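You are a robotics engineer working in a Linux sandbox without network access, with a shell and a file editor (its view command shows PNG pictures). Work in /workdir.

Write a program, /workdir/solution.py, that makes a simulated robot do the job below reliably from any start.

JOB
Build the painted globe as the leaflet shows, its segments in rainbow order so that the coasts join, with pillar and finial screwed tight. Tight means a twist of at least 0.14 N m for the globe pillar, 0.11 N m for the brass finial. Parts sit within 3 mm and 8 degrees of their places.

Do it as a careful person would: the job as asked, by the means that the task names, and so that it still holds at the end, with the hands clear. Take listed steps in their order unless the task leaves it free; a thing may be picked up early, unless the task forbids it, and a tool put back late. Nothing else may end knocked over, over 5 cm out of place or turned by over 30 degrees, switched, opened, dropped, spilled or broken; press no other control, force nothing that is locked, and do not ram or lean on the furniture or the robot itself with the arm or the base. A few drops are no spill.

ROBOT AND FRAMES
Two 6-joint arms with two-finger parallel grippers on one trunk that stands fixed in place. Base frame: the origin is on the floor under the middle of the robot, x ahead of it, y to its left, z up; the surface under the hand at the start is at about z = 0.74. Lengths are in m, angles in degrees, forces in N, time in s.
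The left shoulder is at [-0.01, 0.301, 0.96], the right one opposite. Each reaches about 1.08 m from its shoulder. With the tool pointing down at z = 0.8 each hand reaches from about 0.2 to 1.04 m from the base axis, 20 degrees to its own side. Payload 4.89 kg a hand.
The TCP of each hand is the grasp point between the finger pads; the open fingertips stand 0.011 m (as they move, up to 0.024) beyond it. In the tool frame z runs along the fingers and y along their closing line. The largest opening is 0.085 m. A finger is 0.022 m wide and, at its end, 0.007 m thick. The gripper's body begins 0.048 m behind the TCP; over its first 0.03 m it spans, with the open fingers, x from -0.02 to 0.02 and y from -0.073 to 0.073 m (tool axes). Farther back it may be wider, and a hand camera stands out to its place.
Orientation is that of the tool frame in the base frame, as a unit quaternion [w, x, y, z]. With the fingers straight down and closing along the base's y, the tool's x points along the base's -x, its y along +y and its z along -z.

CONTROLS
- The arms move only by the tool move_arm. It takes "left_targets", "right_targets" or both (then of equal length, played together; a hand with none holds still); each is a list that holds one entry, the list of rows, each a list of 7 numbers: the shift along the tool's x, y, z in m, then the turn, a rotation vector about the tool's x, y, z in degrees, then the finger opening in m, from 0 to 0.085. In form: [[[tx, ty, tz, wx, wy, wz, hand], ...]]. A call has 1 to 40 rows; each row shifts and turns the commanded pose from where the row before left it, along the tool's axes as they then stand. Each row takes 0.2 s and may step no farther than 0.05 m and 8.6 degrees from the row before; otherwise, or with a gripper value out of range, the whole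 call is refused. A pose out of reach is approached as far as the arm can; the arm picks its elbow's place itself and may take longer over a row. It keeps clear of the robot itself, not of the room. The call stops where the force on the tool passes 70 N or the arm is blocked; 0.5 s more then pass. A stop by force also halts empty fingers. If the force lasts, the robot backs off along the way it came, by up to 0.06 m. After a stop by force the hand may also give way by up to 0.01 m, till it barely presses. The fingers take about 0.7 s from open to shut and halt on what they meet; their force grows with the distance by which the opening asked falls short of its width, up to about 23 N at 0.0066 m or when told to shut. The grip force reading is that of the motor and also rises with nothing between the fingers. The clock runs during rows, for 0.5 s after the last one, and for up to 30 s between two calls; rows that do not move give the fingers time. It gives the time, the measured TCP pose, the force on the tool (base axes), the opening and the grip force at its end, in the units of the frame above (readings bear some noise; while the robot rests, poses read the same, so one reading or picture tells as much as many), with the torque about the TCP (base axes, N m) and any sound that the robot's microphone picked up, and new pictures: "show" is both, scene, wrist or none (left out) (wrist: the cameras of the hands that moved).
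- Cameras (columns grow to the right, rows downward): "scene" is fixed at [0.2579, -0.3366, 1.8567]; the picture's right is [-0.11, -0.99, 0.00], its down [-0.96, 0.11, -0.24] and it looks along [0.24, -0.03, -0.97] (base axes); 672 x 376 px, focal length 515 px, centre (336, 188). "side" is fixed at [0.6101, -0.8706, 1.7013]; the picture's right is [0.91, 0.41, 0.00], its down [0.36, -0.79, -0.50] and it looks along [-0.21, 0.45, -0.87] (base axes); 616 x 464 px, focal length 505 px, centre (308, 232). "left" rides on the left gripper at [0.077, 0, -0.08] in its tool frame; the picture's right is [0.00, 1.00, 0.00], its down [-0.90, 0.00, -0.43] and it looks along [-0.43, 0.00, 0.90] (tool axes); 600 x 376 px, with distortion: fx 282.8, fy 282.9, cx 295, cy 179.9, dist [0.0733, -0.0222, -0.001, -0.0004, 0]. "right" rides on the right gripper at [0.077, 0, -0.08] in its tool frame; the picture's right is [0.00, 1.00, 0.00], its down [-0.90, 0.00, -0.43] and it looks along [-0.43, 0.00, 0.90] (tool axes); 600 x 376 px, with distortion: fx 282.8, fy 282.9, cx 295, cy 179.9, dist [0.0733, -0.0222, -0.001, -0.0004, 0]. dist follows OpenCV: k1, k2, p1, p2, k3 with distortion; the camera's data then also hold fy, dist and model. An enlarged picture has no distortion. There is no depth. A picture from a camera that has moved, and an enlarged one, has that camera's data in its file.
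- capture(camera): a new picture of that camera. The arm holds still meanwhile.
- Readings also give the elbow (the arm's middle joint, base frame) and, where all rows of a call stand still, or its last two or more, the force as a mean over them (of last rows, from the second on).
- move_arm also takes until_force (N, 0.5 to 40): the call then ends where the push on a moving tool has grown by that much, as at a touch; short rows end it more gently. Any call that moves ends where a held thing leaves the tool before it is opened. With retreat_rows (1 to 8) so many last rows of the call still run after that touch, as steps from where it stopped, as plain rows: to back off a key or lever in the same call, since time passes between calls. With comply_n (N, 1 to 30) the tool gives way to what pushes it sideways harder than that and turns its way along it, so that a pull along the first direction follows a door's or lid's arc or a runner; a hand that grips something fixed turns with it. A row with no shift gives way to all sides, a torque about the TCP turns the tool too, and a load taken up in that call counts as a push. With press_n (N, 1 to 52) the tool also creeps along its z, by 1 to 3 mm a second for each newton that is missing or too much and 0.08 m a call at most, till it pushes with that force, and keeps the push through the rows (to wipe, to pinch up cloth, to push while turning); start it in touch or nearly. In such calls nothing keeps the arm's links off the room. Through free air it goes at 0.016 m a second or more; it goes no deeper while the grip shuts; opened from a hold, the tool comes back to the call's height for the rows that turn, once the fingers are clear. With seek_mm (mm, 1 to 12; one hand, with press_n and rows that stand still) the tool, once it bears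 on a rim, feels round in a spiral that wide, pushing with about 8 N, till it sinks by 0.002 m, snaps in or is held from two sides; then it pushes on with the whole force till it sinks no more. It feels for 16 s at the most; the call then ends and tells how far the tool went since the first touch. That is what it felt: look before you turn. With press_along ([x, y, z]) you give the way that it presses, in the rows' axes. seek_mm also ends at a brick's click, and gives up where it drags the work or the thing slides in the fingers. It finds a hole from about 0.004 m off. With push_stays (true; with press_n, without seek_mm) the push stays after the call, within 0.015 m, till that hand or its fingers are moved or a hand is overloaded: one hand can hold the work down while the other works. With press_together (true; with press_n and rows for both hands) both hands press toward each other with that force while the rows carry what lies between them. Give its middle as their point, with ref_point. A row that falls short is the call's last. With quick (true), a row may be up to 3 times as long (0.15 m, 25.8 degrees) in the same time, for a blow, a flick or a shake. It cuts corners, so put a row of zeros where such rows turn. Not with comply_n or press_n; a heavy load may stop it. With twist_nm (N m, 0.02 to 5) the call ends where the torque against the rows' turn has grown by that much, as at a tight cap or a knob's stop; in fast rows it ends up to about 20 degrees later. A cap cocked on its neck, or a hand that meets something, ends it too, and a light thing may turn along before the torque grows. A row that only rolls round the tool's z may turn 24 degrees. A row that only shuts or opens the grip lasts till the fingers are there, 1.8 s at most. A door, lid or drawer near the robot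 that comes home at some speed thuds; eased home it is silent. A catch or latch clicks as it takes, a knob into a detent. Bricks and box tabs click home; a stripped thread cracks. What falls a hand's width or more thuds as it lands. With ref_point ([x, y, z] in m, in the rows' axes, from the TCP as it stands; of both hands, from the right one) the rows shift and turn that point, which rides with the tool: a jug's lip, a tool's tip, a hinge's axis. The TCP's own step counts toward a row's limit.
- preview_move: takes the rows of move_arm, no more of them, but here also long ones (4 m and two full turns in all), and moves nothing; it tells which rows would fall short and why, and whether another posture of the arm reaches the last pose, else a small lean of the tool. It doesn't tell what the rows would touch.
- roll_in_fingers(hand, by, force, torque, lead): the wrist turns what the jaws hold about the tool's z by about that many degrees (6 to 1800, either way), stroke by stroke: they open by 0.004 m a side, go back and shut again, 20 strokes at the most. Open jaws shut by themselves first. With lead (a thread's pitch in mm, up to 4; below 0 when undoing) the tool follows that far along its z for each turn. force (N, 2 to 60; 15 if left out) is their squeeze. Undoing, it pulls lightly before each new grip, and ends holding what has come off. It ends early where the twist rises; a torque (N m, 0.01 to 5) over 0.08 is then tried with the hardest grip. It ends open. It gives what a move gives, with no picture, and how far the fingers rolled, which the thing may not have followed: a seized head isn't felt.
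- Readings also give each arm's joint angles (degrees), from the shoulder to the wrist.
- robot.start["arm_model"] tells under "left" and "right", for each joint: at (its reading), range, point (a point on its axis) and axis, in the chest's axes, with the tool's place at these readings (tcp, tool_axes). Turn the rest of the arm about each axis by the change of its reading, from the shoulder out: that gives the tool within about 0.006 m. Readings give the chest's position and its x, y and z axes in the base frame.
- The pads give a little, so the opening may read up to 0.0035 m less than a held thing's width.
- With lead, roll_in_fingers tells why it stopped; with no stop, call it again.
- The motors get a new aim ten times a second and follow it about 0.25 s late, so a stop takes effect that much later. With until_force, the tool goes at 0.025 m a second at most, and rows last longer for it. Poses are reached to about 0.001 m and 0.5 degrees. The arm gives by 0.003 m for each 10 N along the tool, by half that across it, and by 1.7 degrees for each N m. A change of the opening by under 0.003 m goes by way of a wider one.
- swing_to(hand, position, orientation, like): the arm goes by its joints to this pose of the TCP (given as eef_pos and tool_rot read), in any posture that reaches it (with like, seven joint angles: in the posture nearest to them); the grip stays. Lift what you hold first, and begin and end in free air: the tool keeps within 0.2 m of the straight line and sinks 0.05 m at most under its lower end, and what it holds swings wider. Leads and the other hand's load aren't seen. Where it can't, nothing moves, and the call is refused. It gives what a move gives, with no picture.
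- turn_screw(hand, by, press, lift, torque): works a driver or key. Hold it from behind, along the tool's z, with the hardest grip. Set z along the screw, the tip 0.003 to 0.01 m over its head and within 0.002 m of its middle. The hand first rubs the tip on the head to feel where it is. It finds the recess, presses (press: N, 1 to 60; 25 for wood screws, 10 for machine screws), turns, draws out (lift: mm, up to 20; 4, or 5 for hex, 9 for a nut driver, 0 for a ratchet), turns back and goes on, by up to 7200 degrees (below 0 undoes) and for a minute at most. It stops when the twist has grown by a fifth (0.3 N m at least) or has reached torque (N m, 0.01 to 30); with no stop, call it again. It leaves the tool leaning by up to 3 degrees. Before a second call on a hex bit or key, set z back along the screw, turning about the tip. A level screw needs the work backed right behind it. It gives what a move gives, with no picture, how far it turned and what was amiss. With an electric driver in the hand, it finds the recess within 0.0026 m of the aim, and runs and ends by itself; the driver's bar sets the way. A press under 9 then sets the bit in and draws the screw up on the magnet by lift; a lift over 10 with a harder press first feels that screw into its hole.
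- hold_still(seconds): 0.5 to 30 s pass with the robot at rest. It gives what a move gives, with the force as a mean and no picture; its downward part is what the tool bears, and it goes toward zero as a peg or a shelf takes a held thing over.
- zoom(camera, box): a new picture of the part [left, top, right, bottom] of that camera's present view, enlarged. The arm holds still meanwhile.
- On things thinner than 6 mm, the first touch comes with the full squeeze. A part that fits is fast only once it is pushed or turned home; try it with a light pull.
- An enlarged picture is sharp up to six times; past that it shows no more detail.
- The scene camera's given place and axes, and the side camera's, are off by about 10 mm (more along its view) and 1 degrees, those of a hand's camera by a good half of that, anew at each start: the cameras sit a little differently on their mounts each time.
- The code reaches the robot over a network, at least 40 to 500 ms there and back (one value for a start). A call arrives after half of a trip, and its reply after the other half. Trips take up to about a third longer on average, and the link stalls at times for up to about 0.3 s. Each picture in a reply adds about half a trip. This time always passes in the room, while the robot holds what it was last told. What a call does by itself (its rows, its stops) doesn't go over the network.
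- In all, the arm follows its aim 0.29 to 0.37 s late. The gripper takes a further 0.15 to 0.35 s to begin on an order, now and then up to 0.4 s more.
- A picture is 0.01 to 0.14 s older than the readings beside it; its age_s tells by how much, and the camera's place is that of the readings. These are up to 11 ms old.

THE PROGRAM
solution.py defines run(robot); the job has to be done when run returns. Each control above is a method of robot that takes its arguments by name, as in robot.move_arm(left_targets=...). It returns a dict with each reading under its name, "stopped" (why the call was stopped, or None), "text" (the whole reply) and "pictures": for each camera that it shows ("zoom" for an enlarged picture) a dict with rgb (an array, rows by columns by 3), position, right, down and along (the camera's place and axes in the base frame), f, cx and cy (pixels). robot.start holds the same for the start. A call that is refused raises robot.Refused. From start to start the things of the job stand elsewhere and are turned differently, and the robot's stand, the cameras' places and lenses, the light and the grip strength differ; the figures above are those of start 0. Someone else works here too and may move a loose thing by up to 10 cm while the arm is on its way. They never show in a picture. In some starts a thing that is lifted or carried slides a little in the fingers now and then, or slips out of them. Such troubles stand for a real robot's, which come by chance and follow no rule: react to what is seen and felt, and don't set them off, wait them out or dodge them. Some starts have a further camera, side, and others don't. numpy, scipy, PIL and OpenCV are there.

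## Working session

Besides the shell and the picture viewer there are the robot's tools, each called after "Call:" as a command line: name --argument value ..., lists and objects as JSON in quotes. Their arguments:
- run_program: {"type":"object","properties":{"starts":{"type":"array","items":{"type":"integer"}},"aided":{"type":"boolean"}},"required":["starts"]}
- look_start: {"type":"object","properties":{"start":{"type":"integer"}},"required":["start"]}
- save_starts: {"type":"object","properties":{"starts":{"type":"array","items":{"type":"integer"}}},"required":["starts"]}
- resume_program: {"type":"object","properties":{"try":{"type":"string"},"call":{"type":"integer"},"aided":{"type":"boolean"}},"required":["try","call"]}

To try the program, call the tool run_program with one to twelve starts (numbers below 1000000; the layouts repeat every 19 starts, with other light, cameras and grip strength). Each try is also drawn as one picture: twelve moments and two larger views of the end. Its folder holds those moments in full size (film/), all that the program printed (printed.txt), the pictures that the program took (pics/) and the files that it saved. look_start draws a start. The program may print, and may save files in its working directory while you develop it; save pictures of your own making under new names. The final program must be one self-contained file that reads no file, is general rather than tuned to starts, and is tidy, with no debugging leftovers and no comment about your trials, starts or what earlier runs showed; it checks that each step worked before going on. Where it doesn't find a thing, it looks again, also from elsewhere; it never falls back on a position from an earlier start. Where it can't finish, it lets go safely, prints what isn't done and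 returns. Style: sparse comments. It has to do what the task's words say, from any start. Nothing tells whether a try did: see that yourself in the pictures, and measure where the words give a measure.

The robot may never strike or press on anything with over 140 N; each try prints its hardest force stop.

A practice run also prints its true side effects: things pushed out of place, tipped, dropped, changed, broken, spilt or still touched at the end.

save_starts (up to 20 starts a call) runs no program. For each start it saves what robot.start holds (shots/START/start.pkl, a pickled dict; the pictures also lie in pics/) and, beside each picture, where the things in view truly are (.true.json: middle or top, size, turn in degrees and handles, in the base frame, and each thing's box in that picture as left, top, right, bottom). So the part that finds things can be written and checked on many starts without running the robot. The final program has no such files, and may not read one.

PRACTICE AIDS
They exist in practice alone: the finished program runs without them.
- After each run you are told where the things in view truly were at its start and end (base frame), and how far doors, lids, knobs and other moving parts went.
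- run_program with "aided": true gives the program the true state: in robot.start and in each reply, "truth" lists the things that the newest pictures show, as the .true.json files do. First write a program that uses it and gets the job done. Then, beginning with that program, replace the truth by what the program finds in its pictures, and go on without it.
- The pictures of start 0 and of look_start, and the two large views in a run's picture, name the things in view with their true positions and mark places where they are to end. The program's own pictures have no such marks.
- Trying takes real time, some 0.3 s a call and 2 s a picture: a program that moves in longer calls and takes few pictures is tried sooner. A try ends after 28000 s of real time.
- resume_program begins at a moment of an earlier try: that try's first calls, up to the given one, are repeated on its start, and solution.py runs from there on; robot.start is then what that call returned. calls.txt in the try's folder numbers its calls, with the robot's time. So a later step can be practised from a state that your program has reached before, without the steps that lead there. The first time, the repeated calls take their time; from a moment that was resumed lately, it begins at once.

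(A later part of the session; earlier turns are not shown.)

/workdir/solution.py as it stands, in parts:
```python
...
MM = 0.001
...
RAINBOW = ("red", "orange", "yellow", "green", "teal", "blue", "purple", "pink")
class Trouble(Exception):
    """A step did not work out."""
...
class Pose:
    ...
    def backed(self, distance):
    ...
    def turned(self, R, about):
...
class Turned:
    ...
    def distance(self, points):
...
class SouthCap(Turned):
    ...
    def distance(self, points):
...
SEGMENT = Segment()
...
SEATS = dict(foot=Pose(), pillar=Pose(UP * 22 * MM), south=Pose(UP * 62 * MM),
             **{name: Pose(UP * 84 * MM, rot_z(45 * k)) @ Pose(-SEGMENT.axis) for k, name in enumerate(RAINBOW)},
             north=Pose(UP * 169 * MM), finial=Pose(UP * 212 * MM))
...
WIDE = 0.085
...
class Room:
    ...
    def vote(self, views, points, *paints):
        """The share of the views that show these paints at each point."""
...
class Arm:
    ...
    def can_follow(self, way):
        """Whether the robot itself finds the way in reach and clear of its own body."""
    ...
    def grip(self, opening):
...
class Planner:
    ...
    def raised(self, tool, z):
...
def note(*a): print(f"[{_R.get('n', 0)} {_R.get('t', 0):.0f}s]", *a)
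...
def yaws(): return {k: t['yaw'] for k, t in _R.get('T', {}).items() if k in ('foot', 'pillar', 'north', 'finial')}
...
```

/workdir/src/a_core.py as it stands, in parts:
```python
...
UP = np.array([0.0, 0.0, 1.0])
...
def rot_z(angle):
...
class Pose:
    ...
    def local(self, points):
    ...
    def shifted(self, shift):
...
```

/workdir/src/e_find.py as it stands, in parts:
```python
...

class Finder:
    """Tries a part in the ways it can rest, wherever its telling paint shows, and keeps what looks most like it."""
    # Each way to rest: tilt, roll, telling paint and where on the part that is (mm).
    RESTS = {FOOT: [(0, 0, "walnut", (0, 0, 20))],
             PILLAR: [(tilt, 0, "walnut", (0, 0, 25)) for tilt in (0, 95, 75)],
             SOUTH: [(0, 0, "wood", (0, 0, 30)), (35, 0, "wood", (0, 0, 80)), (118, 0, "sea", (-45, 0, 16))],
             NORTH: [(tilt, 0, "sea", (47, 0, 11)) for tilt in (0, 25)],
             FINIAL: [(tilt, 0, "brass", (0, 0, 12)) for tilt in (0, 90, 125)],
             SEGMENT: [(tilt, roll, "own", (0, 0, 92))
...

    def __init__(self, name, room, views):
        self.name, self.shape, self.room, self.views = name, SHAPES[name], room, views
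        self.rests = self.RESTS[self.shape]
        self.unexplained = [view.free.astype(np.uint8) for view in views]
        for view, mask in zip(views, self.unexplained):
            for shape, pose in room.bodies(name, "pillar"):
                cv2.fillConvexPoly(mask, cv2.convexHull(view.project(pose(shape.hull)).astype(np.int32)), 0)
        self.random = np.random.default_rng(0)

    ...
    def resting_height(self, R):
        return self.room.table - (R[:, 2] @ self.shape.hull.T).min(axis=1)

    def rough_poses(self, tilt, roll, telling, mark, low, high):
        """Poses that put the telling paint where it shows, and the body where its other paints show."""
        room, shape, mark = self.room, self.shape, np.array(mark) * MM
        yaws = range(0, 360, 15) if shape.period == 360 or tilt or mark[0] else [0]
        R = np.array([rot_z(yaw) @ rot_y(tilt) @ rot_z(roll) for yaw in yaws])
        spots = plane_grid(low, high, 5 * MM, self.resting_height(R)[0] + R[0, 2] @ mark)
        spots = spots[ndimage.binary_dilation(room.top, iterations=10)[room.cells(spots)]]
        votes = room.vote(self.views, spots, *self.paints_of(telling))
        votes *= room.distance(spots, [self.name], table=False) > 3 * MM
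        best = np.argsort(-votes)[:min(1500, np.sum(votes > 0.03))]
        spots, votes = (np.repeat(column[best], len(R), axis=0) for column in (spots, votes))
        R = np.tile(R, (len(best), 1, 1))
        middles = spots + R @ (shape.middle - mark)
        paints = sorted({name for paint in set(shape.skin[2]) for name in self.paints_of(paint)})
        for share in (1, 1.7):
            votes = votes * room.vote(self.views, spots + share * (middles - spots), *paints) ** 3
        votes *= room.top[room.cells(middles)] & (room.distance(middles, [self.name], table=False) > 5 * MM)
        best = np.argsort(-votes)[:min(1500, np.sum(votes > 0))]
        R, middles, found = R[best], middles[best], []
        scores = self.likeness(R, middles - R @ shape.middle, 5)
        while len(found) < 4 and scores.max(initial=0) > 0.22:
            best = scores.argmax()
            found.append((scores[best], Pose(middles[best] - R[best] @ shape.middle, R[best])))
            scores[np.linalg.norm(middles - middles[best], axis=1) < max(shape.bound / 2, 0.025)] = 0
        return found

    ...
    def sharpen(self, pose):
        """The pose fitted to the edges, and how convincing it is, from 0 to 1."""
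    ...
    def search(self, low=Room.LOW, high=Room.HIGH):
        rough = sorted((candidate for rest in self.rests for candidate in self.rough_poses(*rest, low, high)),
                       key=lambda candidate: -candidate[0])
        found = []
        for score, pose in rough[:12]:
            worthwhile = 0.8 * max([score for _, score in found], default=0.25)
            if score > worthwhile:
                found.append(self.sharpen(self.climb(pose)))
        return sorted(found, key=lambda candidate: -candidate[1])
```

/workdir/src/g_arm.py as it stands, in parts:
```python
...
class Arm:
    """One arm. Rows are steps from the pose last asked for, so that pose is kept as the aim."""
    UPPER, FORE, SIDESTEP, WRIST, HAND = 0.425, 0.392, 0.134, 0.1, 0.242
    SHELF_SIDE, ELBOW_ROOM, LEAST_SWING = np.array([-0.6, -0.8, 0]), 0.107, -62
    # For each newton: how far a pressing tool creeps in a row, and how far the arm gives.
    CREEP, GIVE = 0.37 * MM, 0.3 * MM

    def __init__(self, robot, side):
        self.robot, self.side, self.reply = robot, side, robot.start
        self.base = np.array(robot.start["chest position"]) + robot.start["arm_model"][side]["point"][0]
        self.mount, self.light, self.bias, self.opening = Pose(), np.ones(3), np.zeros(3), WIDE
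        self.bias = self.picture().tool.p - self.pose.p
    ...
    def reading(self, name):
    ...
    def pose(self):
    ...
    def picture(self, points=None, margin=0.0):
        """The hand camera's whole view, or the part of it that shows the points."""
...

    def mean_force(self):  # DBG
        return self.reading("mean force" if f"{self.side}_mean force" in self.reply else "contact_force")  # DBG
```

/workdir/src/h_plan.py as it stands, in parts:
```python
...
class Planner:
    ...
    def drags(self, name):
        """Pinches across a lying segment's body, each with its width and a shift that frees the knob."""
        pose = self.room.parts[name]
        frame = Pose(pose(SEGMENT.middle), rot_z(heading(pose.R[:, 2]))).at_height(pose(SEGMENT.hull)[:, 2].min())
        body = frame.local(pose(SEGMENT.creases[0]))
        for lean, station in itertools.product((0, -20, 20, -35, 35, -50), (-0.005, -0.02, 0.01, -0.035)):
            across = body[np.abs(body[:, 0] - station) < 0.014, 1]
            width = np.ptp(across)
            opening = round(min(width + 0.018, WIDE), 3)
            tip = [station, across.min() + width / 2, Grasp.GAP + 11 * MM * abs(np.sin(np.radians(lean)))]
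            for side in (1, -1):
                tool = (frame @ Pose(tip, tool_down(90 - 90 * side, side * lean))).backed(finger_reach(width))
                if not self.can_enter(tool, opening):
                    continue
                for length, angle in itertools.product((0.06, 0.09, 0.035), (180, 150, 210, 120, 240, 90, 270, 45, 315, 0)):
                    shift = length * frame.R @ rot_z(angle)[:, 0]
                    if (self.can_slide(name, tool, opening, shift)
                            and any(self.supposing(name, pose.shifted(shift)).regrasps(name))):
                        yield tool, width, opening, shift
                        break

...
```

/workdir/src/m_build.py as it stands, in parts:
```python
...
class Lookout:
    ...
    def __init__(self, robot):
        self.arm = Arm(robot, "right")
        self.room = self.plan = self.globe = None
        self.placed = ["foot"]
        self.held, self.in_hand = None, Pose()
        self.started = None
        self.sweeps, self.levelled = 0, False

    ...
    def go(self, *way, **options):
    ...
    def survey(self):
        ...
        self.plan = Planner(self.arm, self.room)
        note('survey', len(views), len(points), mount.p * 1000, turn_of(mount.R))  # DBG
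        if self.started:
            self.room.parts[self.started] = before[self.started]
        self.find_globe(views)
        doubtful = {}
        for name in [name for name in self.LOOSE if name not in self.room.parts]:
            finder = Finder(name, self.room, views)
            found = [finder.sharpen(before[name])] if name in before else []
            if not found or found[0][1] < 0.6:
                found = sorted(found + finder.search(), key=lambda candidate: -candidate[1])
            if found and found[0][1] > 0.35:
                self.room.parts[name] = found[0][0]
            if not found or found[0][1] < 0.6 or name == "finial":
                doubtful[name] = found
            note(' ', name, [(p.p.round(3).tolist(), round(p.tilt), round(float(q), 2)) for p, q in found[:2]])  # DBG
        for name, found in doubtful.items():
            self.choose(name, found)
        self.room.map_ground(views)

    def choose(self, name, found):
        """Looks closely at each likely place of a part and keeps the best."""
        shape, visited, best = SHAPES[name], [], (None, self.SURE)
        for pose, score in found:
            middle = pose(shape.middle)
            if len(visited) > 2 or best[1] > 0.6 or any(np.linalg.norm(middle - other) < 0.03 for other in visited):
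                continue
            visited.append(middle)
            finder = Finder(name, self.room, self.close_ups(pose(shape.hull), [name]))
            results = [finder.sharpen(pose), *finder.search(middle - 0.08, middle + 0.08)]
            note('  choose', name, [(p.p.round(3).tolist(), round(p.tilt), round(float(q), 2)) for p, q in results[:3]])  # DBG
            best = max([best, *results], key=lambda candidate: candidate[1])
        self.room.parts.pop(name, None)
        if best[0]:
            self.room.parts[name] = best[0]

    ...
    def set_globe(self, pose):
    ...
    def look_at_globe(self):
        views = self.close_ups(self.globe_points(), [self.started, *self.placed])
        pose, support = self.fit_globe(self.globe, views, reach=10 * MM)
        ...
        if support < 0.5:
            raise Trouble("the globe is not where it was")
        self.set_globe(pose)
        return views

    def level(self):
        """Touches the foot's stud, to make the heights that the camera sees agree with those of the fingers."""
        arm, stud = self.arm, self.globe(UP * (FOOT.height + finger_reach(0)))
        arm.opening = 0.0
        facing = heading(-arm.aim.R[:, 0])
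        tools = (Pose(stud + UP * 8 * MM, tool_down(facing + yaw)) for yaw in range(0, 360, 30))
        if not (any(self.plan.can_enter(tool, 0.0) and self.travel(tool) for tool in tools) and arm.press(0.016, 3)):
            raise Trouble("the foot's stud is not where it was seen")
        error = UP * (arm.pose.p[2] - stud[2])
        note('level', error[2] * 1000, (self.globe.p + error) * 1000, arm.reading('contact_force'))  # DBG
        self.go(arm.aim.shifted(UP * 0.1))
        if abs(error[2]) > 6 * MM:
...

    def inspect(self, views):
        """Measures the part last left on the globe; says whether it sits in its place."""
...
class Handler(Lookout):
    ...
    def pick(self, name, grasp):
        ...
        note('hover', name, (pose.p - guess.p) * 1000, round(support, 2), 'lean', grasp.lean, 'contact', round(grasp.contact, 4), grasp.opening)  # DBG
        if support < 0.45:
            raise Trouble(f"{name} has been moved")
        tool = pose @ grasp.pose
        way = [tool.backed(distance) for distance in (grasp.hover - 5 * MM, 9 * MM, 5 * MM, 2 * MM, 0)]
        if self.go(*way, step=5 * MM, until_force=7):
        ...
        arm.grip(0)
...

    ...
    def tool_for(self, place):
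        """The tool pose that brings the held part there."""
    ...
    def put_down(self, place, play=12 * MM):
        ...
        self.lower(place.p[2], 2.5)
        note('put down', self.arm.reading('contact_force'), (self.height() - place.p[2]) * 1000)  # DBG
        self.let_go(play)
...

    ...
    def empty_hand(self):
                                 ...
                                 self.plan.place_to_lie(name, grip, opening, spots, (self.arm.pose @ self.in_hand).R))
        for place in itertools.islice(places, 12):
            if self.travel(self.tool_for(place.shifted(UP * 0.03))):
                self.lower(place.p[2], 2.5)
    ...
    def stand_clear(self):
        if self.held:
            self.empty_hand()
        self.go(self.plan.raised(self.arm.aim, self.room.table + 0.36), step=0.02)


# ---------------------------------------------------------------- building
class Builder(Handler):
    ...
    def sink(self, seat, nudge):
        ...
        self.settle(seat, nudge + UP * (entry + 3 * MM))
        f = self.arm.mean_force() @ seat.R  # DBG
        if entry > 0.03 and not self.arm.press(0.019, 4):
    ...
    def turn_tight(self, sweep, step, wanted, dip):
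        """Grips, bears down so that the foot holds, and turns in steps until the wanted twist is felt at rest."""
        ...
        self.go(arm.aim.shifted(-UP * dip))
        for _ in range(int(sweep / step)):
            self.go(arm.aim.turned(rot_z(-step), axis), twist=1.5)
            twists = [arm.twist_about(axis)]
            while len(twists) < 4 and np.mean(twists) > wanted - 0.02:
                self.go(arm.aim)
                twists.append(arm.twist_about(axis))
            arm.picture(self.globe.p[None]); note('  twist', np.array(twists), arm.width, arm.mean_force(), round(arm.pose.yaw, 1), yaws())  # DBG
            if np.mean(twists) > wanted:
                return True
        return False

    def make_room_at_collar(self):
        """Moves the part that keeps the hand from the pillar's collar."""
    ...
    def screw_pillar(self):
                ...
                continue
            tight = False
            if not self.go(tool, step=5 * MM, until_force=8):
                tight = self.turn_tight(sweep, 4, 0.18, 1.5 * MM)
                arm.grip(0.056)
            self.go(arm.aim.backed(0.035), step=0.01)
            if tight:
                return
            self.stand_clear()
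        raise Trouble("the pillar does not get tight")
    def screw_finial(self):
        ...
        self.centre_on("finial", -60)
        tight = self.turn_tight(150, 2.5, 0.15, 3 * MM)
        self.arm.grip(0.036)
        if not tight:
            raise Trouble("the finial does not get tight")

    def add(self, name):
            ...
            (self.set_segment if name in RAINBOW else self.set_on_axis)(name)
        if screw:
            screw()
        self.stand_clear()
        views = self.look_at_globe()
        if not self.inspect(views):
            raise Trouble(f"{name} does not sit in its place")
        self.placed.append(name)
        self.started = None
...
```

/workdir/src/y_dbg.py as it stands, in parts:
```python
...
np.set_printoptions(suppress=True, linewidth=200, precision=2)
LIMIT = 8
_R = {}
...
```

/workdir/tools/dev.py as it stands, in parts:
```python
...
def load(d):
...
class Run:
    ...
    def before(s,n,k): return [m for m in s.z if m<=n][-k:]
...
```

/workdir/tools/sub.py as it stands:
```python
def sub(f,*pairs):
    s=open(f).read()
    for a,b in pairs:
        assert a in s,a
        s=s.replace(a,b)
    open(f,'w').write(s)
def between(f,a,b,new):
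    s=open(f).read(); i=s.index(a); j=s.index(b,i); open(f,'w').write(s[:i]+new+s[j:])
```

```bash
cd /workdir; export OMP_NUM_THREADS=1 OPENBLAS_NUM_THREADS=1; python - <<'E'
exec(open('tools/sub.py').read())
sub('src/e_find.py',
("def __init__(self, name, room, views):","def __init__(self, name, room, views, level=0.0):"),
("        self.rests = self.RESTS[self.shape]\n","        self.rests, self.floor = self.RESTS[self.shape], room.table + level\n"),
("return self.room.table - (R[:, 2]","return self.floor - (R[:, 2]"))
sub('src/g_arm.py',
('''    SHELF_SIDE, ELBOW_ROOM''','''    # Limits that keep the elbow and the wrist off the shelves behind the right arm.
    SHELF_SIDE, ELBOW_ROOM'''),
('''

    def mean_force(self):  # DBG
        return self.reading("mean force" if f"{self.side}_mean force" in self.reply else "contact_force")  # DBG
''','\n'))
s=open('src/m_build.py').read()
s=s.replace("self.arm.mean_force()","self.arm.reading('contact_force')").replace("arm.mean_force()","arm.reading('contact_force')")
s=s.replace("arm.picture(self.globe.p[None]); note('  twist'","note('  twist'").replace(", yaws())",")")
open('src/m_build.py','w').write(s)
sub('src/m_build.py',
('''        self.held, self.in_hand = None, Pose()
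        self.started = None
''','''        self.held, self.in_hand, self.taken_from = None, Pose(), Pose()
        self.started, self.doubted = None, Pose()
'''),
('''            found = [finder.sharpen(before[name])] if name in before else []
            if not found or found[0][1] < 0.6:
                found = sorted(found + finder.search(), key=lambda candidate: -candidate[1])
            if found and found[0][1] > 0.35:
                self.room.parts[name] = found[0][0]
            if not found or found[0][1] < 0.6 or name == "finial":
''','''            found = [finder.sharpen(before.get(name, self.globe @ SEATS[name]))]
            if found[0][1] < 0.6:
                found = best_first(found + finder.search())
            if found[0][1] < self.SURE:
                found = best_first(found + self.search_globe(name, views))
            if found[0][1] > 0.35:
                self.room.parts[name] = found[0][0]
            if found[0][1] < 0.6 or name == "finial":
'''),
('''    def choose(self, name, found):''','''    def search_globe(self, name, views):
        """Looks for a part that fell onto the south cap or onto the segments."""
        levels = [SEATS[above].p[2] for below, above in (("south", "red"), ("orange", "north")) if below in self.placed]
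        return [candidate for level in levels
                for candidate in Finder(name, self.room, views, level).search(self.globe.p - 0.11, self.globe.p + 0.11)]

    def choose(self, name, found):'''),
("        for pose, score in found:\n            middle","        for pose, _ in found:\n            middle"),
('''        self.set_globe(pose)
        return views
''','''        self.set_globe(pose)
        tops = SEGMENT.skin[0][SEGMENT.skin[2] == "own"]
        note('tops', [round(self.room.vote(views, self.room.parts[n](tops), n).mean(), 2).item() for n in RAINBOW if n in self.placed])  # DBG
        gone = [name for name in RAINBOW if name in self.placed and "north" not in (self.started, *self.placed)
                and self.room.vote(views, self.room.parts[name](tops), name).mean() < 0.05]
        if gone and self.room.distance(self.globe(SEATS["finial"].p), self.placed) > 0.05:
            self.placed, self.started = [name for name in self.placed if name not in gone], None
            raise Trouble(f"{gone[0]} is no longer in the globe")
        return views
'''),
('''        if support < 0.45:
            raise Trouble(f"{name} has been moved")
        tool = pose @ grasp.pose
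''','''        if support < 0.45 and np.linalg.norm(guess.p - self.doubted.p) > 4 * MM:
            self.doubted = guess
            raise Trouble(f"{name} has been moved")
        self.taken_from = guess if support < 0.45 else pose
        tool = self.taken_from @ grasp.pose
'''),
("        for place in itertools.islice(places, 12):\n","        for place in itertools.chain(itertools.islice(places, 12), [self.taken_from]):\n"))
sub('src/e_find.py',
("class Finder:","def best_first(candidates):\n    return sorted(candidates, key=lambda candidate: -candidate[1])\n\n\nclass Finder:"),
("            found.append((scores[best], Pose(middles[best] - R[best] @ shape.middle, R[best])))","            found.append((Pose(middles[best] - R[best] @ shape.middle, R[best]), scores[best]))"),
('''        rough = sorted((candidate for rest in self.rests for candidate in self.rough_poses(*rest, low, high)),
                       key=lambda candidate: -candidate[0])
''','''        rough = best_first(candidate for rest in self.rests for candidate in self.rough_poses(*rest, low, high))
'''),
("for score, pose in rough[:12]:","for pose, score in rough[:12]:"),
("        return sorted(found, key=lambda candidate: -candidate[1])","        return best_first(found)"))
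E
tools/build.sh final; awk 'length>120{print FILENAME": "FNR": "$0}' solution.py; python -m pyflakes solution.py 2>&1 | head; cat tools/build.sh
```

```text
1792 solution.py
solution.py: 1145:                 for length, angle in itertools.product((0.06, 0.09, 0.035), (180, 150, 210, 120, 240, 90, 270, 45, 315, 0)):
solution.py: 1462:         self.go(self.tool_for(place.shifted(UP * 0.02)), self.tool_for(place.shifted(UP * 5 * MM)), step=5 * MM, twist=3)
python3.13: No module named pyflakes
#!/bin/bash
cd /workdir
if [ "$1" = final ]; then cat src/[a-w]_*.py | grep -v '# DBG$' > solution.py; else cat src/[a-w]_*.py src/y_dbg.py "$@" > solution.py; fi
python -c "import ast;ast.parse(open('solution.py').read())" && wc -l solution.py
```

```bash
cd /workdir; python - <<'E'
exec(open('tools/sub.py').read())
between('src/m_build.py','        tops = SEGMENT.skin[0]','    def level(self):','''        self.check_segments(views)
        return views

    def check_segments(self, views):
        """Makes sure that the segments set so far are still there, unless something lies on top of them."""
        if self.room.distance(self.globe(SEATS["finial"].p), ["pillar", "south", *RAINBOW]) < 0.05:
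            return
        tops = SEGMENT.skin[0][SEGMENT.skin[2] == "own"]
        note('tops', [round(self.room.vote(views, self.room.parts[n](tops), n).mean(), 2).item() for n in RAINBOW if n in self.placed])  # DBG
        gone = [name for name in RAINBOW
                if name in self.placed and self.room.vote(views, self.room.parts[name](tops), name).mean() < 0.03]
        if gone:
            self.placed, self.started = [name for name in self.placed if name not in gone], None
            raise Trouble(f"{gone[0]} is no longer in the globe")

''')
sub('src/m_build.py',
("        for pose, _ in found:\n            middle","        for pose, score in found:\n            middle"),
('''            if len(visited) > 2 or best[1] > 0.6 or any(np.linalg.norm(middle - other) < 0.03 for other in visited):
                continue
''','''            if len(visited) > 2 or best[1] > 0.6 or score < 0.1:
                break
            if any(np.linalg.norm(middle - other) < 0.03 for other in visited):
                continue
'''),
("        self.go(self.tool_for(place.shifted(UP * 0.02)), self.tool_for(place.shifted(UP * 5 * MM)), step=5 * MM, twist=3)\n",
"        self.go(*(self.tool_for(place.shifted(UP * z)) for z in (0.02, 5 * MM)), step=5 * MM, twist=3)\n"))
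sub('src/h_plan.py',
("                for length, angle in itertools.product((0.06, 0.09, 0.035), (180, 150, 210, 120, 240, 90, 270, 45, 315, 0)):\n                    shift = length * frame.R @ rot_z(angle)[:, 0]\n",
"                for shift in shifts:\n"),
("        body = frame.local(pose(SEGMENT.creases[0]))\n","""        body = frame.local(pose(SEGMENT.creases[0]))
        shifts = [length * frame.R @ rot_z(angle)[:, 0]
                  for length in (0.06, 0.09, 0.035) for angle in (180, 150, 210, 120, 240, 90, 270, 45, 315, 0)]
"""))
E
tools/build.sh
```

```text
1870 solution.py
```

Call:
run_program --starts '[16,14,6,76,79,81,84,93]' --aided true

```text
start 16: the program ran to its end; ended at 1536 s after 819 calls; force stops 0; side effects: none; picture: runs/026_start16/film.png
truly, at the start (base frame, m): weighted globe foot middle [0.588, -0.432, 0.757], turned -178.0 degrees; south cap middle [0.438, -0.165, 0.793], turned -89.0 degrees; red globe segment middle [0.536, 0.058, 0.79], turned 173.0 degrees; orange globe segment middle [0.763, -0.612, 0.79], turned -157.0 degrees; yellow globe segment middle [0.432, -0.643, 0.771], turned -111.0 degrees; green globe segment middle [0.552, -0.136, 0.776], turned -116.0 degrees; teal globe segment middle [0.513, -0.674, 0.79], turned -10.0 degrees; blue globe segment middle [0.47, -0.056, 0.799], turned 72.0 degrees; purple globe segment middle [0.604, -0.242, 0.79], turned -76.0 degrees; pink globe segment middle [0.502, -0.312, 0.79], turned -146.0 degrees; north cap middle [0.441, -0.424, 0.761], turned -88.0 degrees; globe pillar middle [0.701, -0.321, 0.84], turned -61.0 degrees; brass finial middle [0.538, -0.168, 0.754], turned 38.0 degrees; drying board middle [0.547, -0.05, 0.749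], turned -90.0 degrees; black spacer middle [0.477, 0.13, 0.744], turned -180.0 degrees; green tree wheel middle [0.562, 0.15, 0.748], turned -163.0 degrees
truly, at the end (base frame, m): weighted globe foot middle [0.579, -0.432, 0.757], turned 135.0 degrees; south cap middle [0.579, -0.432, 0.855], turned -90.0 degrees; red globe segment middle [0.551, -0.46, 0.874], turned -134.0 degrees; orange globe segment middle [0.579, -0.472, 0.874], turned -89.0 degrees; yellow globe segment middle [0.607, -0.461, 0.874], turned -45.0 degrees; green globe segment middle [0.619, -0.432, 0.874], turned 0.0 degrees; teal globe segment middle [0.607, -0.404, 0.874], turned 46.0 degrees; blue globe segment middle [0.579, -0.393, 0.874], turned 90.0 degrees; purple globe segment middle [0.551, -0.404, 0.874], turned 135.0 degrees; pink globe segment middle [0.539, -0.432, 0.874], turned -180.0 degrees; north cap middle [0.579, -0.432, 0.931], turned -89.0 degrees; globe pillar middle [0.579, -0.432, 0.862], turned -103.0 degrees; brass finial middle [0.579, -0.432, 0.967], turned 43.0 degrees; drying board middle [0.547, -0.549, 0.749], turned -90.0 degrees
Looking again: orange has been moved
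The globe is built.

start 14: the program ran to its end; ended at 2646 s after 1380 calls; force stops 0; side effects: none; picture: runs/026_start14/film.png
truly, at the start (base frame, m): weighted globe foot middle [0.547, -0.3, 0.757], turned -90.0 degrees; south cap middle [0.439, -0.168, 0.793], turned -87.0 degrees; red globe segment middle [0.457, -0.04, 0.799], turned 149.0 degrees; orange globe segment middle [0.559, -0.468, 0.79], turned 2.0 degrees; yellow globe segment middle [0.41, -0.293, 0.79], turned 131.0 degrees; green globe segment middle [0.644, -0.179, 0.79], turned -44.0 degrees; teal globe segment middle [0.425, -0.615, 0.799], turned 25.0 degrees; blue globe segment middle [0.468, 0.058, 0.79], turned 59.0 degrees; purple globe segment middle [0.789, -0.006, 0.79], turned -132.0 degrees; pink globe segment middle [0.668, -0.296, 0.79], turned -112.0 degrees; north cap middle [0.441, -0.46, 0.761], turned -99.0 degrees; globe pillar middle [0.567, -0.183, 0.84], turned -88.0 degrees; brass finial middle [0.609, -0.404, 0.754], turned 96.0 degrees; drying board middle [0.575, -0.592, 0.749], turned -93.0 degrees; drying board middle [0.547, -0.05, 0.749], turned -90.0 degrees; black spacer middle [0.477, 0.13, 0.744], turned -180.0 degrees
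truly, at the end (base frame, m): weighted globe foot middle [0.536, -0.301, 0.757], turned -116.0 degrees; south cap middle [0.536, -0.301, 0.855], turned -104.0 degrees; red globe segment middle [0.501, -0.322, 0.874], turned -148.0 degrees; orange globe segment middle [0.526, -0.34, 0.874], turned -103.0 degrees; yellow globe segment middle [0.556, -0.336, 0.874], turned -59.0 degrees; green globe segment middle [0.574, -0.311, 0.874], turned -13.0 degrees; teal globe segment middle [0.57, -0.281, 0.874], turned 31.0 degrees; blue globe segment middle [0.545, -0.263, 0.874], turned 76.0 degrees; purple globe segment middle [0.515, -0.268, 0.874], turned 121.0 degrees; pink globe segment middle [0.496, -0.292, 0.874], turned 166.0 degrees; north cap middle [0.536, -0.301, 0.931], turned -95.0 degrees; globe pillar middle [0.536, -0.301, 0.862], turned -114.0 degrees; brass finial middle [0.536, -0.301, 0.966], turned -124.0 degrees; leaflet middle [0.83, -0.297, 0.873], turned -92.0 degrees; drying board middle [0.575, -0.592, 0.749], turned -93.0 degrees
Looking again: yellow has been moved
Looking again: the arm fell short
Looking again: the arm fell short
Looking again: the arm fell short
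Looking again: purple slipped out of the fingers
Looking again: finial slipped out of the fingers
The globe is built.

start 6: the program ran to its end; ended at 1524 s after 799 calls; force stops 0; side effects: none; picture: runs/026_start6/film.png
truly, at the start (base frame, m): weighted globe foot middle [0.533, -0.295, 0.757], turned -88.0 degrees; south cap middle [0.468, -0.152, 0.793], turned -3.0 degrees; red globe segment middle [0.587, -0.144, 0.79], turned -117.0 degrees; orange globe segment middle [0.712, -0.269, 0.79], turned -180.0 degrees; yellow globe segment middle [0.466, -0.566, 0.799], turned 20.0 degrees; green globe segment middle [0.495, 0.022, 0.79], turned 31.0 degrees; teal globe segment middle [0.716, -0.364, 0.79], turned 94.0 degrees; blue globe segment middle [0.462, 0.088, 0.771], turned -133.0 degrees; purple globe segment middle [0.813, -0.03, 0.79], turned -46.0 degrees; pink globe segment middle [0.469, -0.652, 0.79], turned 83.0 degrees; north cap middle [0.434, -0.433, 0.761], turned -88.0 degrees; globe pillar middle [0.411, -0.267, 0.84], turned 103.0 degrees; brass finial middle [0.733, -0.454, 0.754], turned -81.0 degrees; drying board middle [0.543, -0.037, 0.749], turned -92.0 degrees; drying board middle [0.547, -0.55, 0.749], turned -90.0 degrees; green tree wheel middle [0.562, 0.15, 0.748], turned -163.0 degrees
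truly, at the end (base frame, m): weighted globe foot middle [0.591, -0.363, 0.757], turned -87.0 degrees; south cap middle [0.591, -0.363, 0.855], turned -8.0 degrees; red globe segment middle [0.559, -0.387, 0.874], turned -142.0 degrees; orange globe segment middle [0.585, -0.402, 0.874], turned -98.0 degrees; yellow globe segment middle [0.615, -0.395, 0.874], turned -53.0 degrees; green globe segment middle [0.63, -0.369, 0.874], turned -8.0 degrees; teal globe segment middle [0.623, -0.34, 0.874], turned 37.0 degrees; blue globe segment middle [0.597, -0.324, 0.874], turned 82.0 degrees; purple globe segment middle [0.567, -0.331, 0.874], turned 127.0 degrees; pink globe segment middle [0.552, -0.357, 0.874], turned 172.0 degrees; north cap middle [0.591, -0.363, 0.931], turned -91.0 degrees; globe pillar middle [0.591, -0.363, 0.862], turned 111.0 degrees; brass finial middle [0.591, -0.363, 0.967], turned -84.0 degrees; drying board middle [0.547, -0.55, 0.749], turned -90.0 degrees
Looking again: the foot's stud is not where it was seen
The globe is built.

start 76: the program ran to its end; ended at 1893 s after 1128 calls; force stops 0; side effects: none; picture: runs/026_start76/film.png
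truly, at the start (base frame, m): weighted globe foot middle [0.543, -0.27, 0.757], turned 86.0 degrees; south cap middle [0.389, -0.166, 0.793], turned 9.0 degrees; red globe segment middle [0.802, -0.016, 0.77], turned 96.0 degrees; orange globe segment middle [0.685, -0.66, 0.79], turned 39.0 degrees; yellow globe segment middle [0.375, -0.305, 0.79], turned 90.0 degrees; green globe segment middle [0.66, 0.062, 0.755], turned -146.0 degrees; teal globe segment middle [0.43, -0.652, 0.79], turned 77.0 degrees; blue globe segment middle [0.419, -0.059, 0.799], turned 177.0 degrees; purple globe segment middle [0.335, 0.033, 0.79], turned -58.0 degrees; pink globe segment middle [0.536, -0.666, 0.79], turned -74.0 degrees; north cap middle [0.403, -0.436, 0.761], turned -87.0 degrees; globe pillar middle [0.473, 0.039, 0.84], turned -34.0 degrees; brass finial middle [0.573, -0.143, 0.754], turned -143.0 degrees; drying board middle [0.497, -0.05, 0.749], turned -90.0 degrees; black spacer middle [0.427, 0.13, 0.744], turned -180.0 degrees; green tree wheel middle [0.512, 0.15, 0.748], turned -163.0 degrees
truly, at the end (base frame, m): weighted globe foot middle [0.578, -0.362, 0.757], turned 81.0 degrees; south cap middle [0.578, -0.362, 0.855], turned 7.0 degrees; red globe segment middle [0.554, -0.393, 0.874], turned -129.0 degrees; orange globe segment middle [0.583, -0.401, 0.874], turned -82.0 degrees; yellow globe segment middle [0.61, -0.387, 0.874], turned -38.0 degrees; green globe segment middle [0.618, -0.357, 0.874], turned 7.0 degrees; teal globe segment middle [0.603, -0.331, 0.874], turned 52.0 degrees; blue globe segment middle [0.574, -0.323, 0.874], turned 97.0 degrees; purple globe segment middle [0.547, -0.337, 0.874], turned 142.0 degrees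; pink globe segment middle [0.539, -0.367, 0.874], turned -173.0 degrees; north cap middle [0.578, -0.362, 0.931], turned -91.0 degrees; globe pillar middle [0.578, -0.362, 0.862], turned -30.0 degrees; brass finial middle [0.578, -0.362, 0.967], turned -143.0 degrees; drying board middle [0.497, -0.55, 0.749], turned -90.0 degrees
Looking again: the foot's stud is not where it was seen
Looking again: yellow slipped out of the fingers
Looking again: pink slipped out of the fingers
Looking again: pink slipped out of the fingers
The globe is built.

start 79: the program ran to its end; ended at 2621 s after 1414 calls; force stops 0; side effects: none; picture: runs/026_start79/film.png
truly, at the start (base frame, m): weighted globe foot middle [0.589, -0.358, 0.757], turned 93.0 degrees; south cap middle [0.555, -0.198, 0.793], turned -97.0 degrees; red globe segment middle [0.434, -0.247, 0.79], turned 24.0 degrees; orange globe segment middle [0.648, -0.526, 0.799], turned 144.0 degrees; yellow globe segment middle [0.46, -0.659, 0.77], turned -147.0 degrees; green globe segment middle [0.444, -0.153, 0.79], turned -78.0 degrees; teal globe segment middle [0.537, -0.666, 0.79], turned 155.0 degrees; blue globe segment middle [0.411, 0.071, 0.79], turned 90.0 degrees; purple globe segment middle [0.686, -0.075, 0.799], turned 85.0 degrees; pink globe segment middle [0.54, -0.53, 0.799], turned -93.0 degrees; north cap middle [0.422, -0.421, 0.761], turned -90.0 degrees; globe pillar middle [0.559, 0.074, 0.84], turned 172.0 degrees; brass finial middle [0.724, -0.275, 0.754], turned -124.0 degrees; drying board middle [0.547, -0.05, 0.749], turned -90.0 degrees; green tree wheel middle [0.562, 0.15, 0.748], turned -163.0 degrees; drying board middle [0.559, -0.547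, 0.749], turned -89.0 degrees
truly, at the end (base frame, m): weighted globe foot middle [0.587, -0.36, 0.757], turned 89.0 degrees; south cap middle [0.587, -0.36, 0.855], turned -98.0 degrees; red globe segment middle [0.555, -0.384, 0.874], turned -142.0 degrees; orange globe segment middle [0.582, -0.399, 0.874], turned -98.0 degrees; yellow globe segment middle [0.611, -0.392, 0.874], turned -53.0 degrees; green globe segment middle [0.627, -0.365, 0.874], turned -8.0 degrees; teal globe segment middle [0.619, -0.336, 0.874], turned 37.0 degrees; blue globe segment middle [0.592, -0.321, 0.874], turned 82.0 degrees; purple globe segment middle [0.563, -0.328, 0.874], turned 127.0 degrees; pink globe segment middle [0.548, -0.354, 0.874], turned 172.0 degrees; north cap middle [0.587, -0.36, 0.931], turned -98.0 degrees; globe pillar middle [0.587, -0.36, 0.862], turned 174.0 degrees; brass finial middle [0.587, -0.36, 0.967], turned -113.0 degrees; drying board middle [0.559, -0.547, 0.749], turned -89.0 degrees
Looking again: teal slipped out of the fingers
Looking again: yellow slipped out of the fingers
Looking again: blue slipped out of the fingers
Looking again: blue slipped out of the fingers
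Looking again: purple slipped out of the fingers
Looking again: purple slipped out of the fingers
Looking again: the fingers met something at purple
The globe is built.

start 81: the program ran to its end; ended at 1676 s after 798 calls; force stops 0; side effects: none; picture: runs/026_start81/film.png
truly, at the start (base frame, m): weighted globe foot middle [0.497, -0.35, 0.757], turned -90.0 degrees; south cap middle [0.37, -0.23, 0.793], turned -89.0 degrees; red globe segment middle [0.41, 0.009, 0.771], turned 55.0 degrees; orange globe segment middle [0.637, -0.421, 0.79], turned 97.0 degrees; yellow globe segment middle [0.369, -0.671, 0.79], turned -37.0 degrees; green globe segment middle [0.546, -0.204, 0.79], turned 42.0 degrees; teal globe segment middle [0.603, -0.532, 0.771], turned 61.0 degrees; blue globe segment middle [0.438, -0.119, 0.799], turned -169.0 degrees; purple globe segment middle [0.636, 0.04, 0.77], turned -179.0 degrees; pink globe segment middle [0.468, -0.612, 0.799], turned 86.0 degrees; north cap middle [0.408, -0.477, 0.761], turned -94.0 degrees; globe pillar middle [0.383, -0.33, 0.84], turned -125.0 degrees; brass finial middle [0.656, -0.271, 0.754], turned -38.0 degrees; drying board middle [0.476, -0.093, 0.749], turned -87.0 degrees; green tree wheel middle [0.512, 0.1, 0.748], turned -163.0 degrees; black spacer middle [0.442, 0.116, 0.744], turned 170.0 degrees
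truly, at the end (base frame, m): weighted globe foot middle [0.495, -0.35, 0.757], turned -94.0 degrees; south cap middle [0.495, -0.35, 0.855], turned -90.0 degrees; red globe segment middle [0.466, -0.379, 0.874], turned -135.0 degrees; orange globe segment middle [0.494, -0.39, 0.874], turned -90.0 degrees; yellow globe segment middle [0.523, -0.379, 0.874], turned -45.0 degrees; green globe segment middle [0.534, -0.351, 0.874], turned 0.0 degrees; teal globe segment middle [0.523, -0.323, 0.874], turned 45.0 degrees; blue globe segment middle [0.495, -0.31, 0.874], turned 90.0 degrees; purple globe segment middle [0.467, -0.322, 0.874], turned 135.0 degrees; pink globe segment middle [0.455, -0.35, 0.874], turned 180.0 degrees; north cap middle [0.495, -0.35, 0.931], turned -99.0 degrees; globe pillar middle [0.495, -0.35, 0.862], turned -125.0 degrees; brass finial middle [0.495, -0.35, 0.967], turned -29.0 degrees
Looking again: orange has been moved
The globe is built.

start 84: the program ran to its end; ended at 1654 s after 808 calls; force stops 0; side effects: none; picture: runs/026_start84/film.png
truly, at the start (base frame, m): weighted globe foot middle [0.497, -0.35, 0.757], turned -90.0 degrees; south cap middle [0.397, -0.23, 0.793], turned -90.0 degrees; red globe segment middle [0.493, -0.014, 0.79], turned -144.0 degrees; orange globe segment middle [0.588, -0.486, 0.77], turned -67.0 degrees; yellow globe segment middle [0.659, -0.397, 0.771], turned 144.0 degrees; green globe segment middle [0.362, -0.353, 0.79], turned -56.0 degrees; teal globe segment middle [0.494, -0.683, 0.79], turned 134.0 degrees; blue globe segment middle [0.464, -0.126, 0.799], turned 111.0 degrees; purple globe segment middle [0.707, -0.079, 0.79], turned -63.0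 degrees; pink globe segment middle [0.385, -0.714, 0.79], turned 83.0 degrees; north cap middle [0.394, -0.489, 0.761], turned -89.0 degrees; globe pillar middle [0.604, -0.279, 0.84], turned -77.0 degrees; brass finial middle [0.53, -0.219, 0.754], turned 42.0 degrees; drying board middle [0.497, -0.1, 0.749], turned -90.0 degrees; green tree wheel middle [0.512, 0.1, 0.748], turned -163.0 degrees; drying board middle [0.497, -0.6, 0.749], turned -90.0 degrees
truly, at the end (base frame, m): weighted globe foot middle [0.497, -0.352, 0.757], turned -93.0 degrees; south cap middle [0.497, -0.352, 0.855], turned -92.0 degrees; red globe segment middle [0.467, -0.379, 0.874], turned -137.0 degrees; orange globe segment middle [0.495, -0.392, 0.874], turned -92.0 degrees; yellow globe segment middle [0.524, -0.382, 0.874], turned -47.0 degrees; green globe segment middle [0.536, -0.354, 0.874], turned -2.0 degrees; teal globe segment middle [0.526, -0.325, 0.874], turned 43.0 degrees; blue globe segment middle [0.498, -0.313, 0.874], turned 88.0 degrees; purple globe segment middle [0.47, -0.323, 0.874], turned 133.0 degrees; pink globe segment middle [0.457, -0.351, 0.874], turned 178.0 degrees; north cap middle [0.497, -0.352, 0.931], turned -94.0 degrees; globe pillar middle [0.497, -0.352, 0.862], turned -75.0 degrees; brass finial middle [0.497, -0.352, 0.967], turned 47.0 degrees; drying board middle [0.497, -0.1, 0.749], turned -90.0 degrees
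Looking again: orange has been moved
The globe is built.

start 93: the program ran to its end; ended at 1370 s after 703 calls; force stops 0; side effects: none; picture: runs/026_start93/film.png
truly, at the start (base frame, m): weighted globe foot middle [0.497, -0.4, 0.757], turned -90.0 degrees; south cap middle [0.408, -0.263, 0.793], turned -2.0 degrees; red globe segment middle [0.44, -0.058, 0.79], turned -92.0 degrees; orange globe segment middle [0.636, -0.563, 0.77], turned 144.0 degrees; yellow globe segment middle [0.434, -0.763, 0.79], turned 1.0 degrees; green globe segment middle [0.577, -0.163, 0.799], turned 47.0 degrees; teal globe segment middle [0.597, -0.78, 0.79], turned 77.0 degrees; blue globe segment middle [0.379, -0.366, 0.79], turned -8.0 degrees; purple globe segment middle [0.731, -0.131, 0.79], turned -54.0 degrees; pink globe segment middle [0.424, -0.66, 0.799], turned 115.0 degrees; north cap middle [0.406, -0.53, 0.761], turned -90.0 degrees; globe pillar middle [0.609, -0.33, 0.84], turned 66.0 degrees; brass finial middle [0.531, -0.254, 0.754], turned 73.0 degrees; black spacer middle [0.427, 0.03, 0.744], turned -180.0 degrees; green tree wheel middle [0.512, 0.05, 0.748], turned -163.0 degrees; drying board middle [0.497, -0.15, 0.749], turned -90.0 degrees
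truly, at the end (base frame, m): weighted globe foot middle [0.497, -0.399, 0.757], turned -91.0 degrees; south cap middle [0.497, -0.399, 0.855], turned -3.0 degrees; red globe segment middle [0.467, -0.426, 0.874], turned -137.0 degrees; orange globe segment middle [0.495, -0.438, 0.874], turned -93.0 degrees; yellow globe segment middle [0.523, -0.428, 0.874], turned -48.0 degrees; green globe segment middle [0.537, -0.401, 0.874], turned -3.0 degrees; teal globe segment middle [0.526, -0.372, 0.874], turned 42.0 degrees; blue globe segment middle [0.499, -0.359, 0.874], turned 87.0 degrees; purple globe segment middle [0.47, -0.369, 0.874], turned 132.0 degrees; pink globe segment middle [0.457, -0.397, 0.874], turned 178.0 degrees; north cap middle [0.497, -0.399, 0.931], turned -91.0 degrees; globe pillar middle [0.497, -0.399, 0.862], turned 74.0 degrees; brass finial middle [0.497, -0.399, 0.967], turned 80.0 degrees; drying board middle [0.483, -0.648, 0.749], turned -90.0 degrees; leaflet middle [0.773, -0.411, 0.873], turned -89.0 degrees
The globe is built.
```

```bash
cd /workdir; grep -B5 "arm fell short" runs/026_start14/log.txt | grep -v "vs truth" | cut -c1-420 | head -18; echo; grep -B6 "met something" runs/026_start79/log.txt | grep -v PREV| cut -c1-220; echo; for s in 16 14 6 76 79 81 84 93; do f=runs/026_start$s/log.txt; echo "$s sinks $(grep -c '] sink' $f) twists $(grep -c twist $f) minTop $(grep -h '] tops' $f | grep -oE '0\.[0-9]+' | sort -n | head -1) | $(grep -B30 'inspect pillar' $f | grep twist | tail -1 | cut -d']' -f2) | $(grep twist $f | tail -1 | cut -d']' -f2)"; done; grep -h -A3 '"drying board"' shots/17/pics/*scene.true.json | tr -d ' \n' | cut -c1-300
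```

```text
[307 611s]   twist [0.12] 0.0359 [ 0.3 -4.4  6.8] -151.1
[311 616s]   twist [0.16 0.17 0.18 0.14] 0.0359 [ 2.9 -3.   6.5] -155.3
[315 622s]   twist [0.2  0.2  0.13 0.16] 0.0359 [ 0.9 -0.6  8.8] -159.2
[319 627s]   twist [0.25 0.22 0.21 0.18] 0.0359 [-0.6 -1.5  5.4] -163.4
[321 631s] SHORT [ 1.81  0.76 23.95] [-0.1  -0.14  0.12] [ 0.5  -0.31  0.82] [-22.19 -53.7   32.37 -21.47] [-19.2  57.4   0.  151.7 264.   59.9 -19.2] 4 clock: 630.9 left_eef_pos: [0.3574, 0.6198, 1.1474] left_tool_rot: [0.0, 0.0, 1.0, 0.0] left_contact_force: [0.4, -0.1, 0.0] left_wrist_torque: [-0.01, 0.01, 0.03] left_gripper_width: 0.0852 left_finger_force: 0.0 left_joint angles: [-55.8, -21.9, 0.0, 106.7, 84.9, 9
Looking again: the arm fell short
--
[420 791s] PREVIEW 18 right hand would fall short: row 17, 18 (row 17: the arm would meet the robot's body; short by 0.007 m and 2.0 degrees; no clear posture reaches the last pose from here; it does with the tool turned b [ 0.59 -0.33  1.08] [ 0.5  -0.32  0.82]
[420 791s] no route [ 0.5  -0.32  0.82]
[422 806s] collar 120 32
[429 818s]   twist [0.22 0.19 0.15 0.2 ] 0.0349 [ 0.7 -1.1  6.2] -151.6
[431 822s] SHORT [ 0.47  0.28 15.84] [-0.12 -0.22 -0.29] [ 0.5  -0.32  0.82] [-31.1  -41.65  48.   -39.88] [-28.5  53.6   0.  153.8 251.2  43.6 -37.2] 4 clock: 821.7 left_eef_pos: [0.3574, 0.6197, 1.1474] left_tool_rot: [0.0, 0.0, 1.0, 0.0] left_contact_force: [-0.8, 0.0, -0.4] left_wrist_torque: [0.01, 0.01, -0.01] left_gripper_width: 0.0852 left_finger_force: 0.0 left_joint angles: [-55.8, -21.9, 0.0, 106.7, 84.9, 
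Looking again: the arm fell short
--
[530 989s] PREVIEW 11 right hand would fall short: row 11 (row 11: the arm would meet the robot's body; short by 0.111 m and 1.0 degrees; no clear posture reaches the last pose from here; it does with the tool turned by [- [ 0.71 -0.33  1.08] [ 0.5  -0.32  0.82]
[530 989s] no route [ 0.5  -0.32  0.82]
[532 1002s] collar 120 32
[539 1013s]   twist [0.21 0.21 0.2  0.18] 0.0349 [ 2.3 -3.2  8.5] -151.2

[1073 2002s] tops [0.79, 0.85, 0.77, 0.85, 0.7, 0.85]
[1082 2017s] locate purple 3 0.74 [ 557.17 -137.07  753.5 ] 86.0
      vs truth [-2.  -0.6 -0.2] yaw 0.4 tilt 86.0 86 [0.723, 0.797]
[1083 2017s] shift purple tool tilt 28 60 [ 0.52 -0.16  0.74] 0 [  34.45  -19.24  -20.33 -113.25] [  7.33 -58.95  14.23  -8.42]
[1086 2025s] hover purple [ 0.8  -0.03  0.09] 0.92 lean -60 contact 0.0095 0.0248
[1087 2029s] STOP stopped in row 10 (right hand): the force on the tool changed by as much as was asked; the commanded [0.5 0.5 0.3] [ 0.46 -0.08  0.78]
Looking again: the fingers met something at purple

16 sinks 12 twists 16 minTop 0.7 |    twist [0.24 0.24 0.19 0.14 |    twist [0.18 0.13 0.18 0.12
14 sinks 12 twists 21 minTop 0.61 |    twist [0.32 0.21 0.21 0.27 |    twist [0.3  0.2  0.15 0.21
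6 sinks 12 twists 15 minTop 0.7 |    twist [0.21 0.19 0.15 0.19 |    twist [0.21 0.17 0.2  0.16
76 sinks 12 twists 17 minTop 0.6 |    twist [0.19 0.22 0.2  0.23 |    twist [0.24 0.18 0.15 0.14
79 sinks 12 twists 8 minTop 0.67 |    twist [0.23 0.19 0.18 0.19 |    twist [0.22 0.17 0.12 0.11
81 sinks 12 twists 10 minTop 0.69 |    twist [0.26 0.21 0.16 0.19 |    twist [0.17 0.14 0.13 0.16
84 sinks 12 twists 14 minTop 0.69 |    twist [0.27 0.21 0.13 0.19 |    twist [0.18 0.15 0.15 0.13
93 sinks 12 twists 18 minTop 0.71 |    twist [0.22 0.2  0.2  0.14 |    twist [0.17 0.15 0.16 0.15
{"time_s":0.0,"things":[{"name":"weightedglobefoot","centre":[0.497,-0.4,0.757],"size":[0.12,0.12,0.034],"yaw":-90.0,"tilt":0,"foot_top_z":[0.74,0.774],"box":[282,197,328,249]},{"name":"southcap","centre":[0.408,-0.263,0.793],"size":[0.107,0.107,0.106],"yaw":-2.0,"tilt":0,"foot_top_z":[0.74,0.846],"
```

```bash
cd /workdir; python - <<'E'
import json,glob
for f in glob.glob('shots/17/pics/*.true.json'): print([t['centre'] for t in json.load(open(f))['things'] if 'board' in t['name']])
exec(open('tools/sub.py').read())
sub('src/m_build.py',
('''            self.empty_hand()
        self.go(self.plan.raised(''','''            self.empty_hand()
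        elif self.arm.opening < self.arm.width - MM:
            self.arm.grip(min(round(self.arm.width + 12 * MM, 3), WIDE))
        self.go(self.plan.raised('''),
('''            tight = False
            if not self.go(tool, step=5 * MM, until_force=8):
                tight = self.turn_tight(sweep, 4, 0.18, 1.5 * MM)
                arm.grip(0.056)
            self.go(arm.aim.backed(0.035), step=0.01)
            if tight:
                return
''','''            if not self.go(tool, step=5 * MM, until_force=8):
                self.turn_tight(sweep, 4, 0.18, 1.5 * MM)
                arm.grip(0.056)
            self.go(arm.aim.backed(5 * MM).shifted(UP * 0.03), step=0.01)
            if self.tight == "pillar":
                return
'''),
('''        for _ in range(int(sweep / step)):
            self.go(arm.aim.turned(rot_z(-step), axis), twist=1.5)
''','''        for _ in range(int(sweep / step)):
            if not arm.can_follow([arm.aim.turned(rot_z(-step), axis)]):
                return
            self.go(arm.aim.turned(rot_z(-step), axis), twist=1.5)
'''),
('''            if np.mean(twists) > wanted:
                return True
        return False
''','''            if np.mean(twists) > wanted:
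                self.tight = self.started
                print(f"The {self.tight} holds a twist of {np.mean(twists):.2f} N m.")
                return
'''),
('''        tight = self.turn_tight(150, 2.5, 0.15, 3 * MM)
        self.arm.grip(0.036)
        if not tight:
''','''        self.turn_tight(150, 2.5, 0.15, 3 * MM)
        self.arm.grip(0.036)
        if self.tight != "finial":
'''),
("        if screw:\n            screw()\n","        if screw and self.tight != name:\n            screw()\n"),
('''        if not self.inspect(views):
            raise''','''        if not self.inspect(views):
            self.tight = None
            raise'''),
("        self.started, self.doubted = None, Pose()\n","        self.started, self.tight, self.doubted = None, None, Pose()\n"))
sub('src/y_dbg.py',("LIMIT = 8","LIMIT = 14"))
E
tools/build.sh final; sed -n '/^class Builder/,$p' solution.py | sed -n '/def add/,$p'; grep -n "note(\|check(" solution.py
```

```text
[[0.497, -0.15, 0.749]]
[[0.497, -0.15, 0.749]]
[[0.497, -0.15, 0.749]]
[[0.497, -0.15, 0.749]]
1806 solution.py
    def add(self, name):
        screw = {"pillar": self.screw_pillar, "finial": self.screw_finial}.get(name)
        if not (self.started == name and (self.inspect(self.look_at_globe()) or screw)):
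            if self.started:
                self.take_back(name)
            else:
                self.free(name)
                self.fetch(name)
            (self.set_segment if name in RAINBOW else self.set_on_axis)(name)
        if screw and self.tight != name:
            screw()
        self.stand_clear()
        views = self.look_at_globe()
        if not self.inspect(views):
            self.tight = None
            raise Trouble(f"{name} does not sit in its place")
        self.placed.append(name)
        self.started = None
        if name == "south":
            # The rainbow starts on the key that leaves the last gap facing the robot.
            self.globe = Pose(self.globe.p, rot_z(225 + wrap(self.room.parts[name].yaw, 45)))
        self.set_globe(self.fit_globe(self.globe, views, reach=3 * MM)[0])

    def take_back(self, name):
        grasp = self.plan.grasp_to_fit(name)
        if not grasp:
            raise Trouble(f"{name} cannot be taken off the globe again")
        self.pick(name, grasp)

    def free(self, name):
        """Stands up any part that leans on this one, or lies where the globe will be in the way."""
        for other, pose in list(self.room.parts.items()):
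            if other != name and name in self.room.parts and pose.tilt > 10:
                leans = SHAPES[name].distance(self.room.parts[name].local(pose(SHAPES[other].hull))).min() < 4 * MM
                handle = pose(UP * SHAPES[other].height)
                if leans or name == "pillar" and np.linalg.norm(handle - self.globe.p) < 0.17:
                    self.locate(other)
                    self.shift_part(other)

    def missing(self):
        return [name for name in SEATS if name not in self.placed]

    def build(self):
        setbacks, mapped = [], False
        while self.missing() and setbacks.count(self.missing()[0]) < 5:
            try:
                if not mapped:
                    if self.room:
                        self.stand_clear()
                    self.survey()
                    self.look_at_globe()
                    if not self.levelled:
                        self.level()
                    mapped = True
                self.add(self.missing()[0])
            except (Trouble, self.arm.robot.Refused) as trouble:
                print(f"Looking again: {trouble}")
                setbacks.append(self.missing()[0])
                mapped = False


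def run(robot):
    left = Arm(robot, "left")
    left.move(left.aim.at_height(1.12), Pose([0.36, 0.62, 1.15], left.aim.R))
    builder = Builder(robot)
    builder.arm.move(builder.arm.aim.at_height(1.06), Pose([0.46, -0.55, 1.11], builder.arm.aim.R))
    builder.build()
    try:
        if builder.room:
            builder.stand_clear()
    except (Trouble, robot.Refused) as trouble:
        print(trouble)
    print(f"Not done: {', '.join(builder.missing())}" if builder.missing() else "The globe is built.")
```

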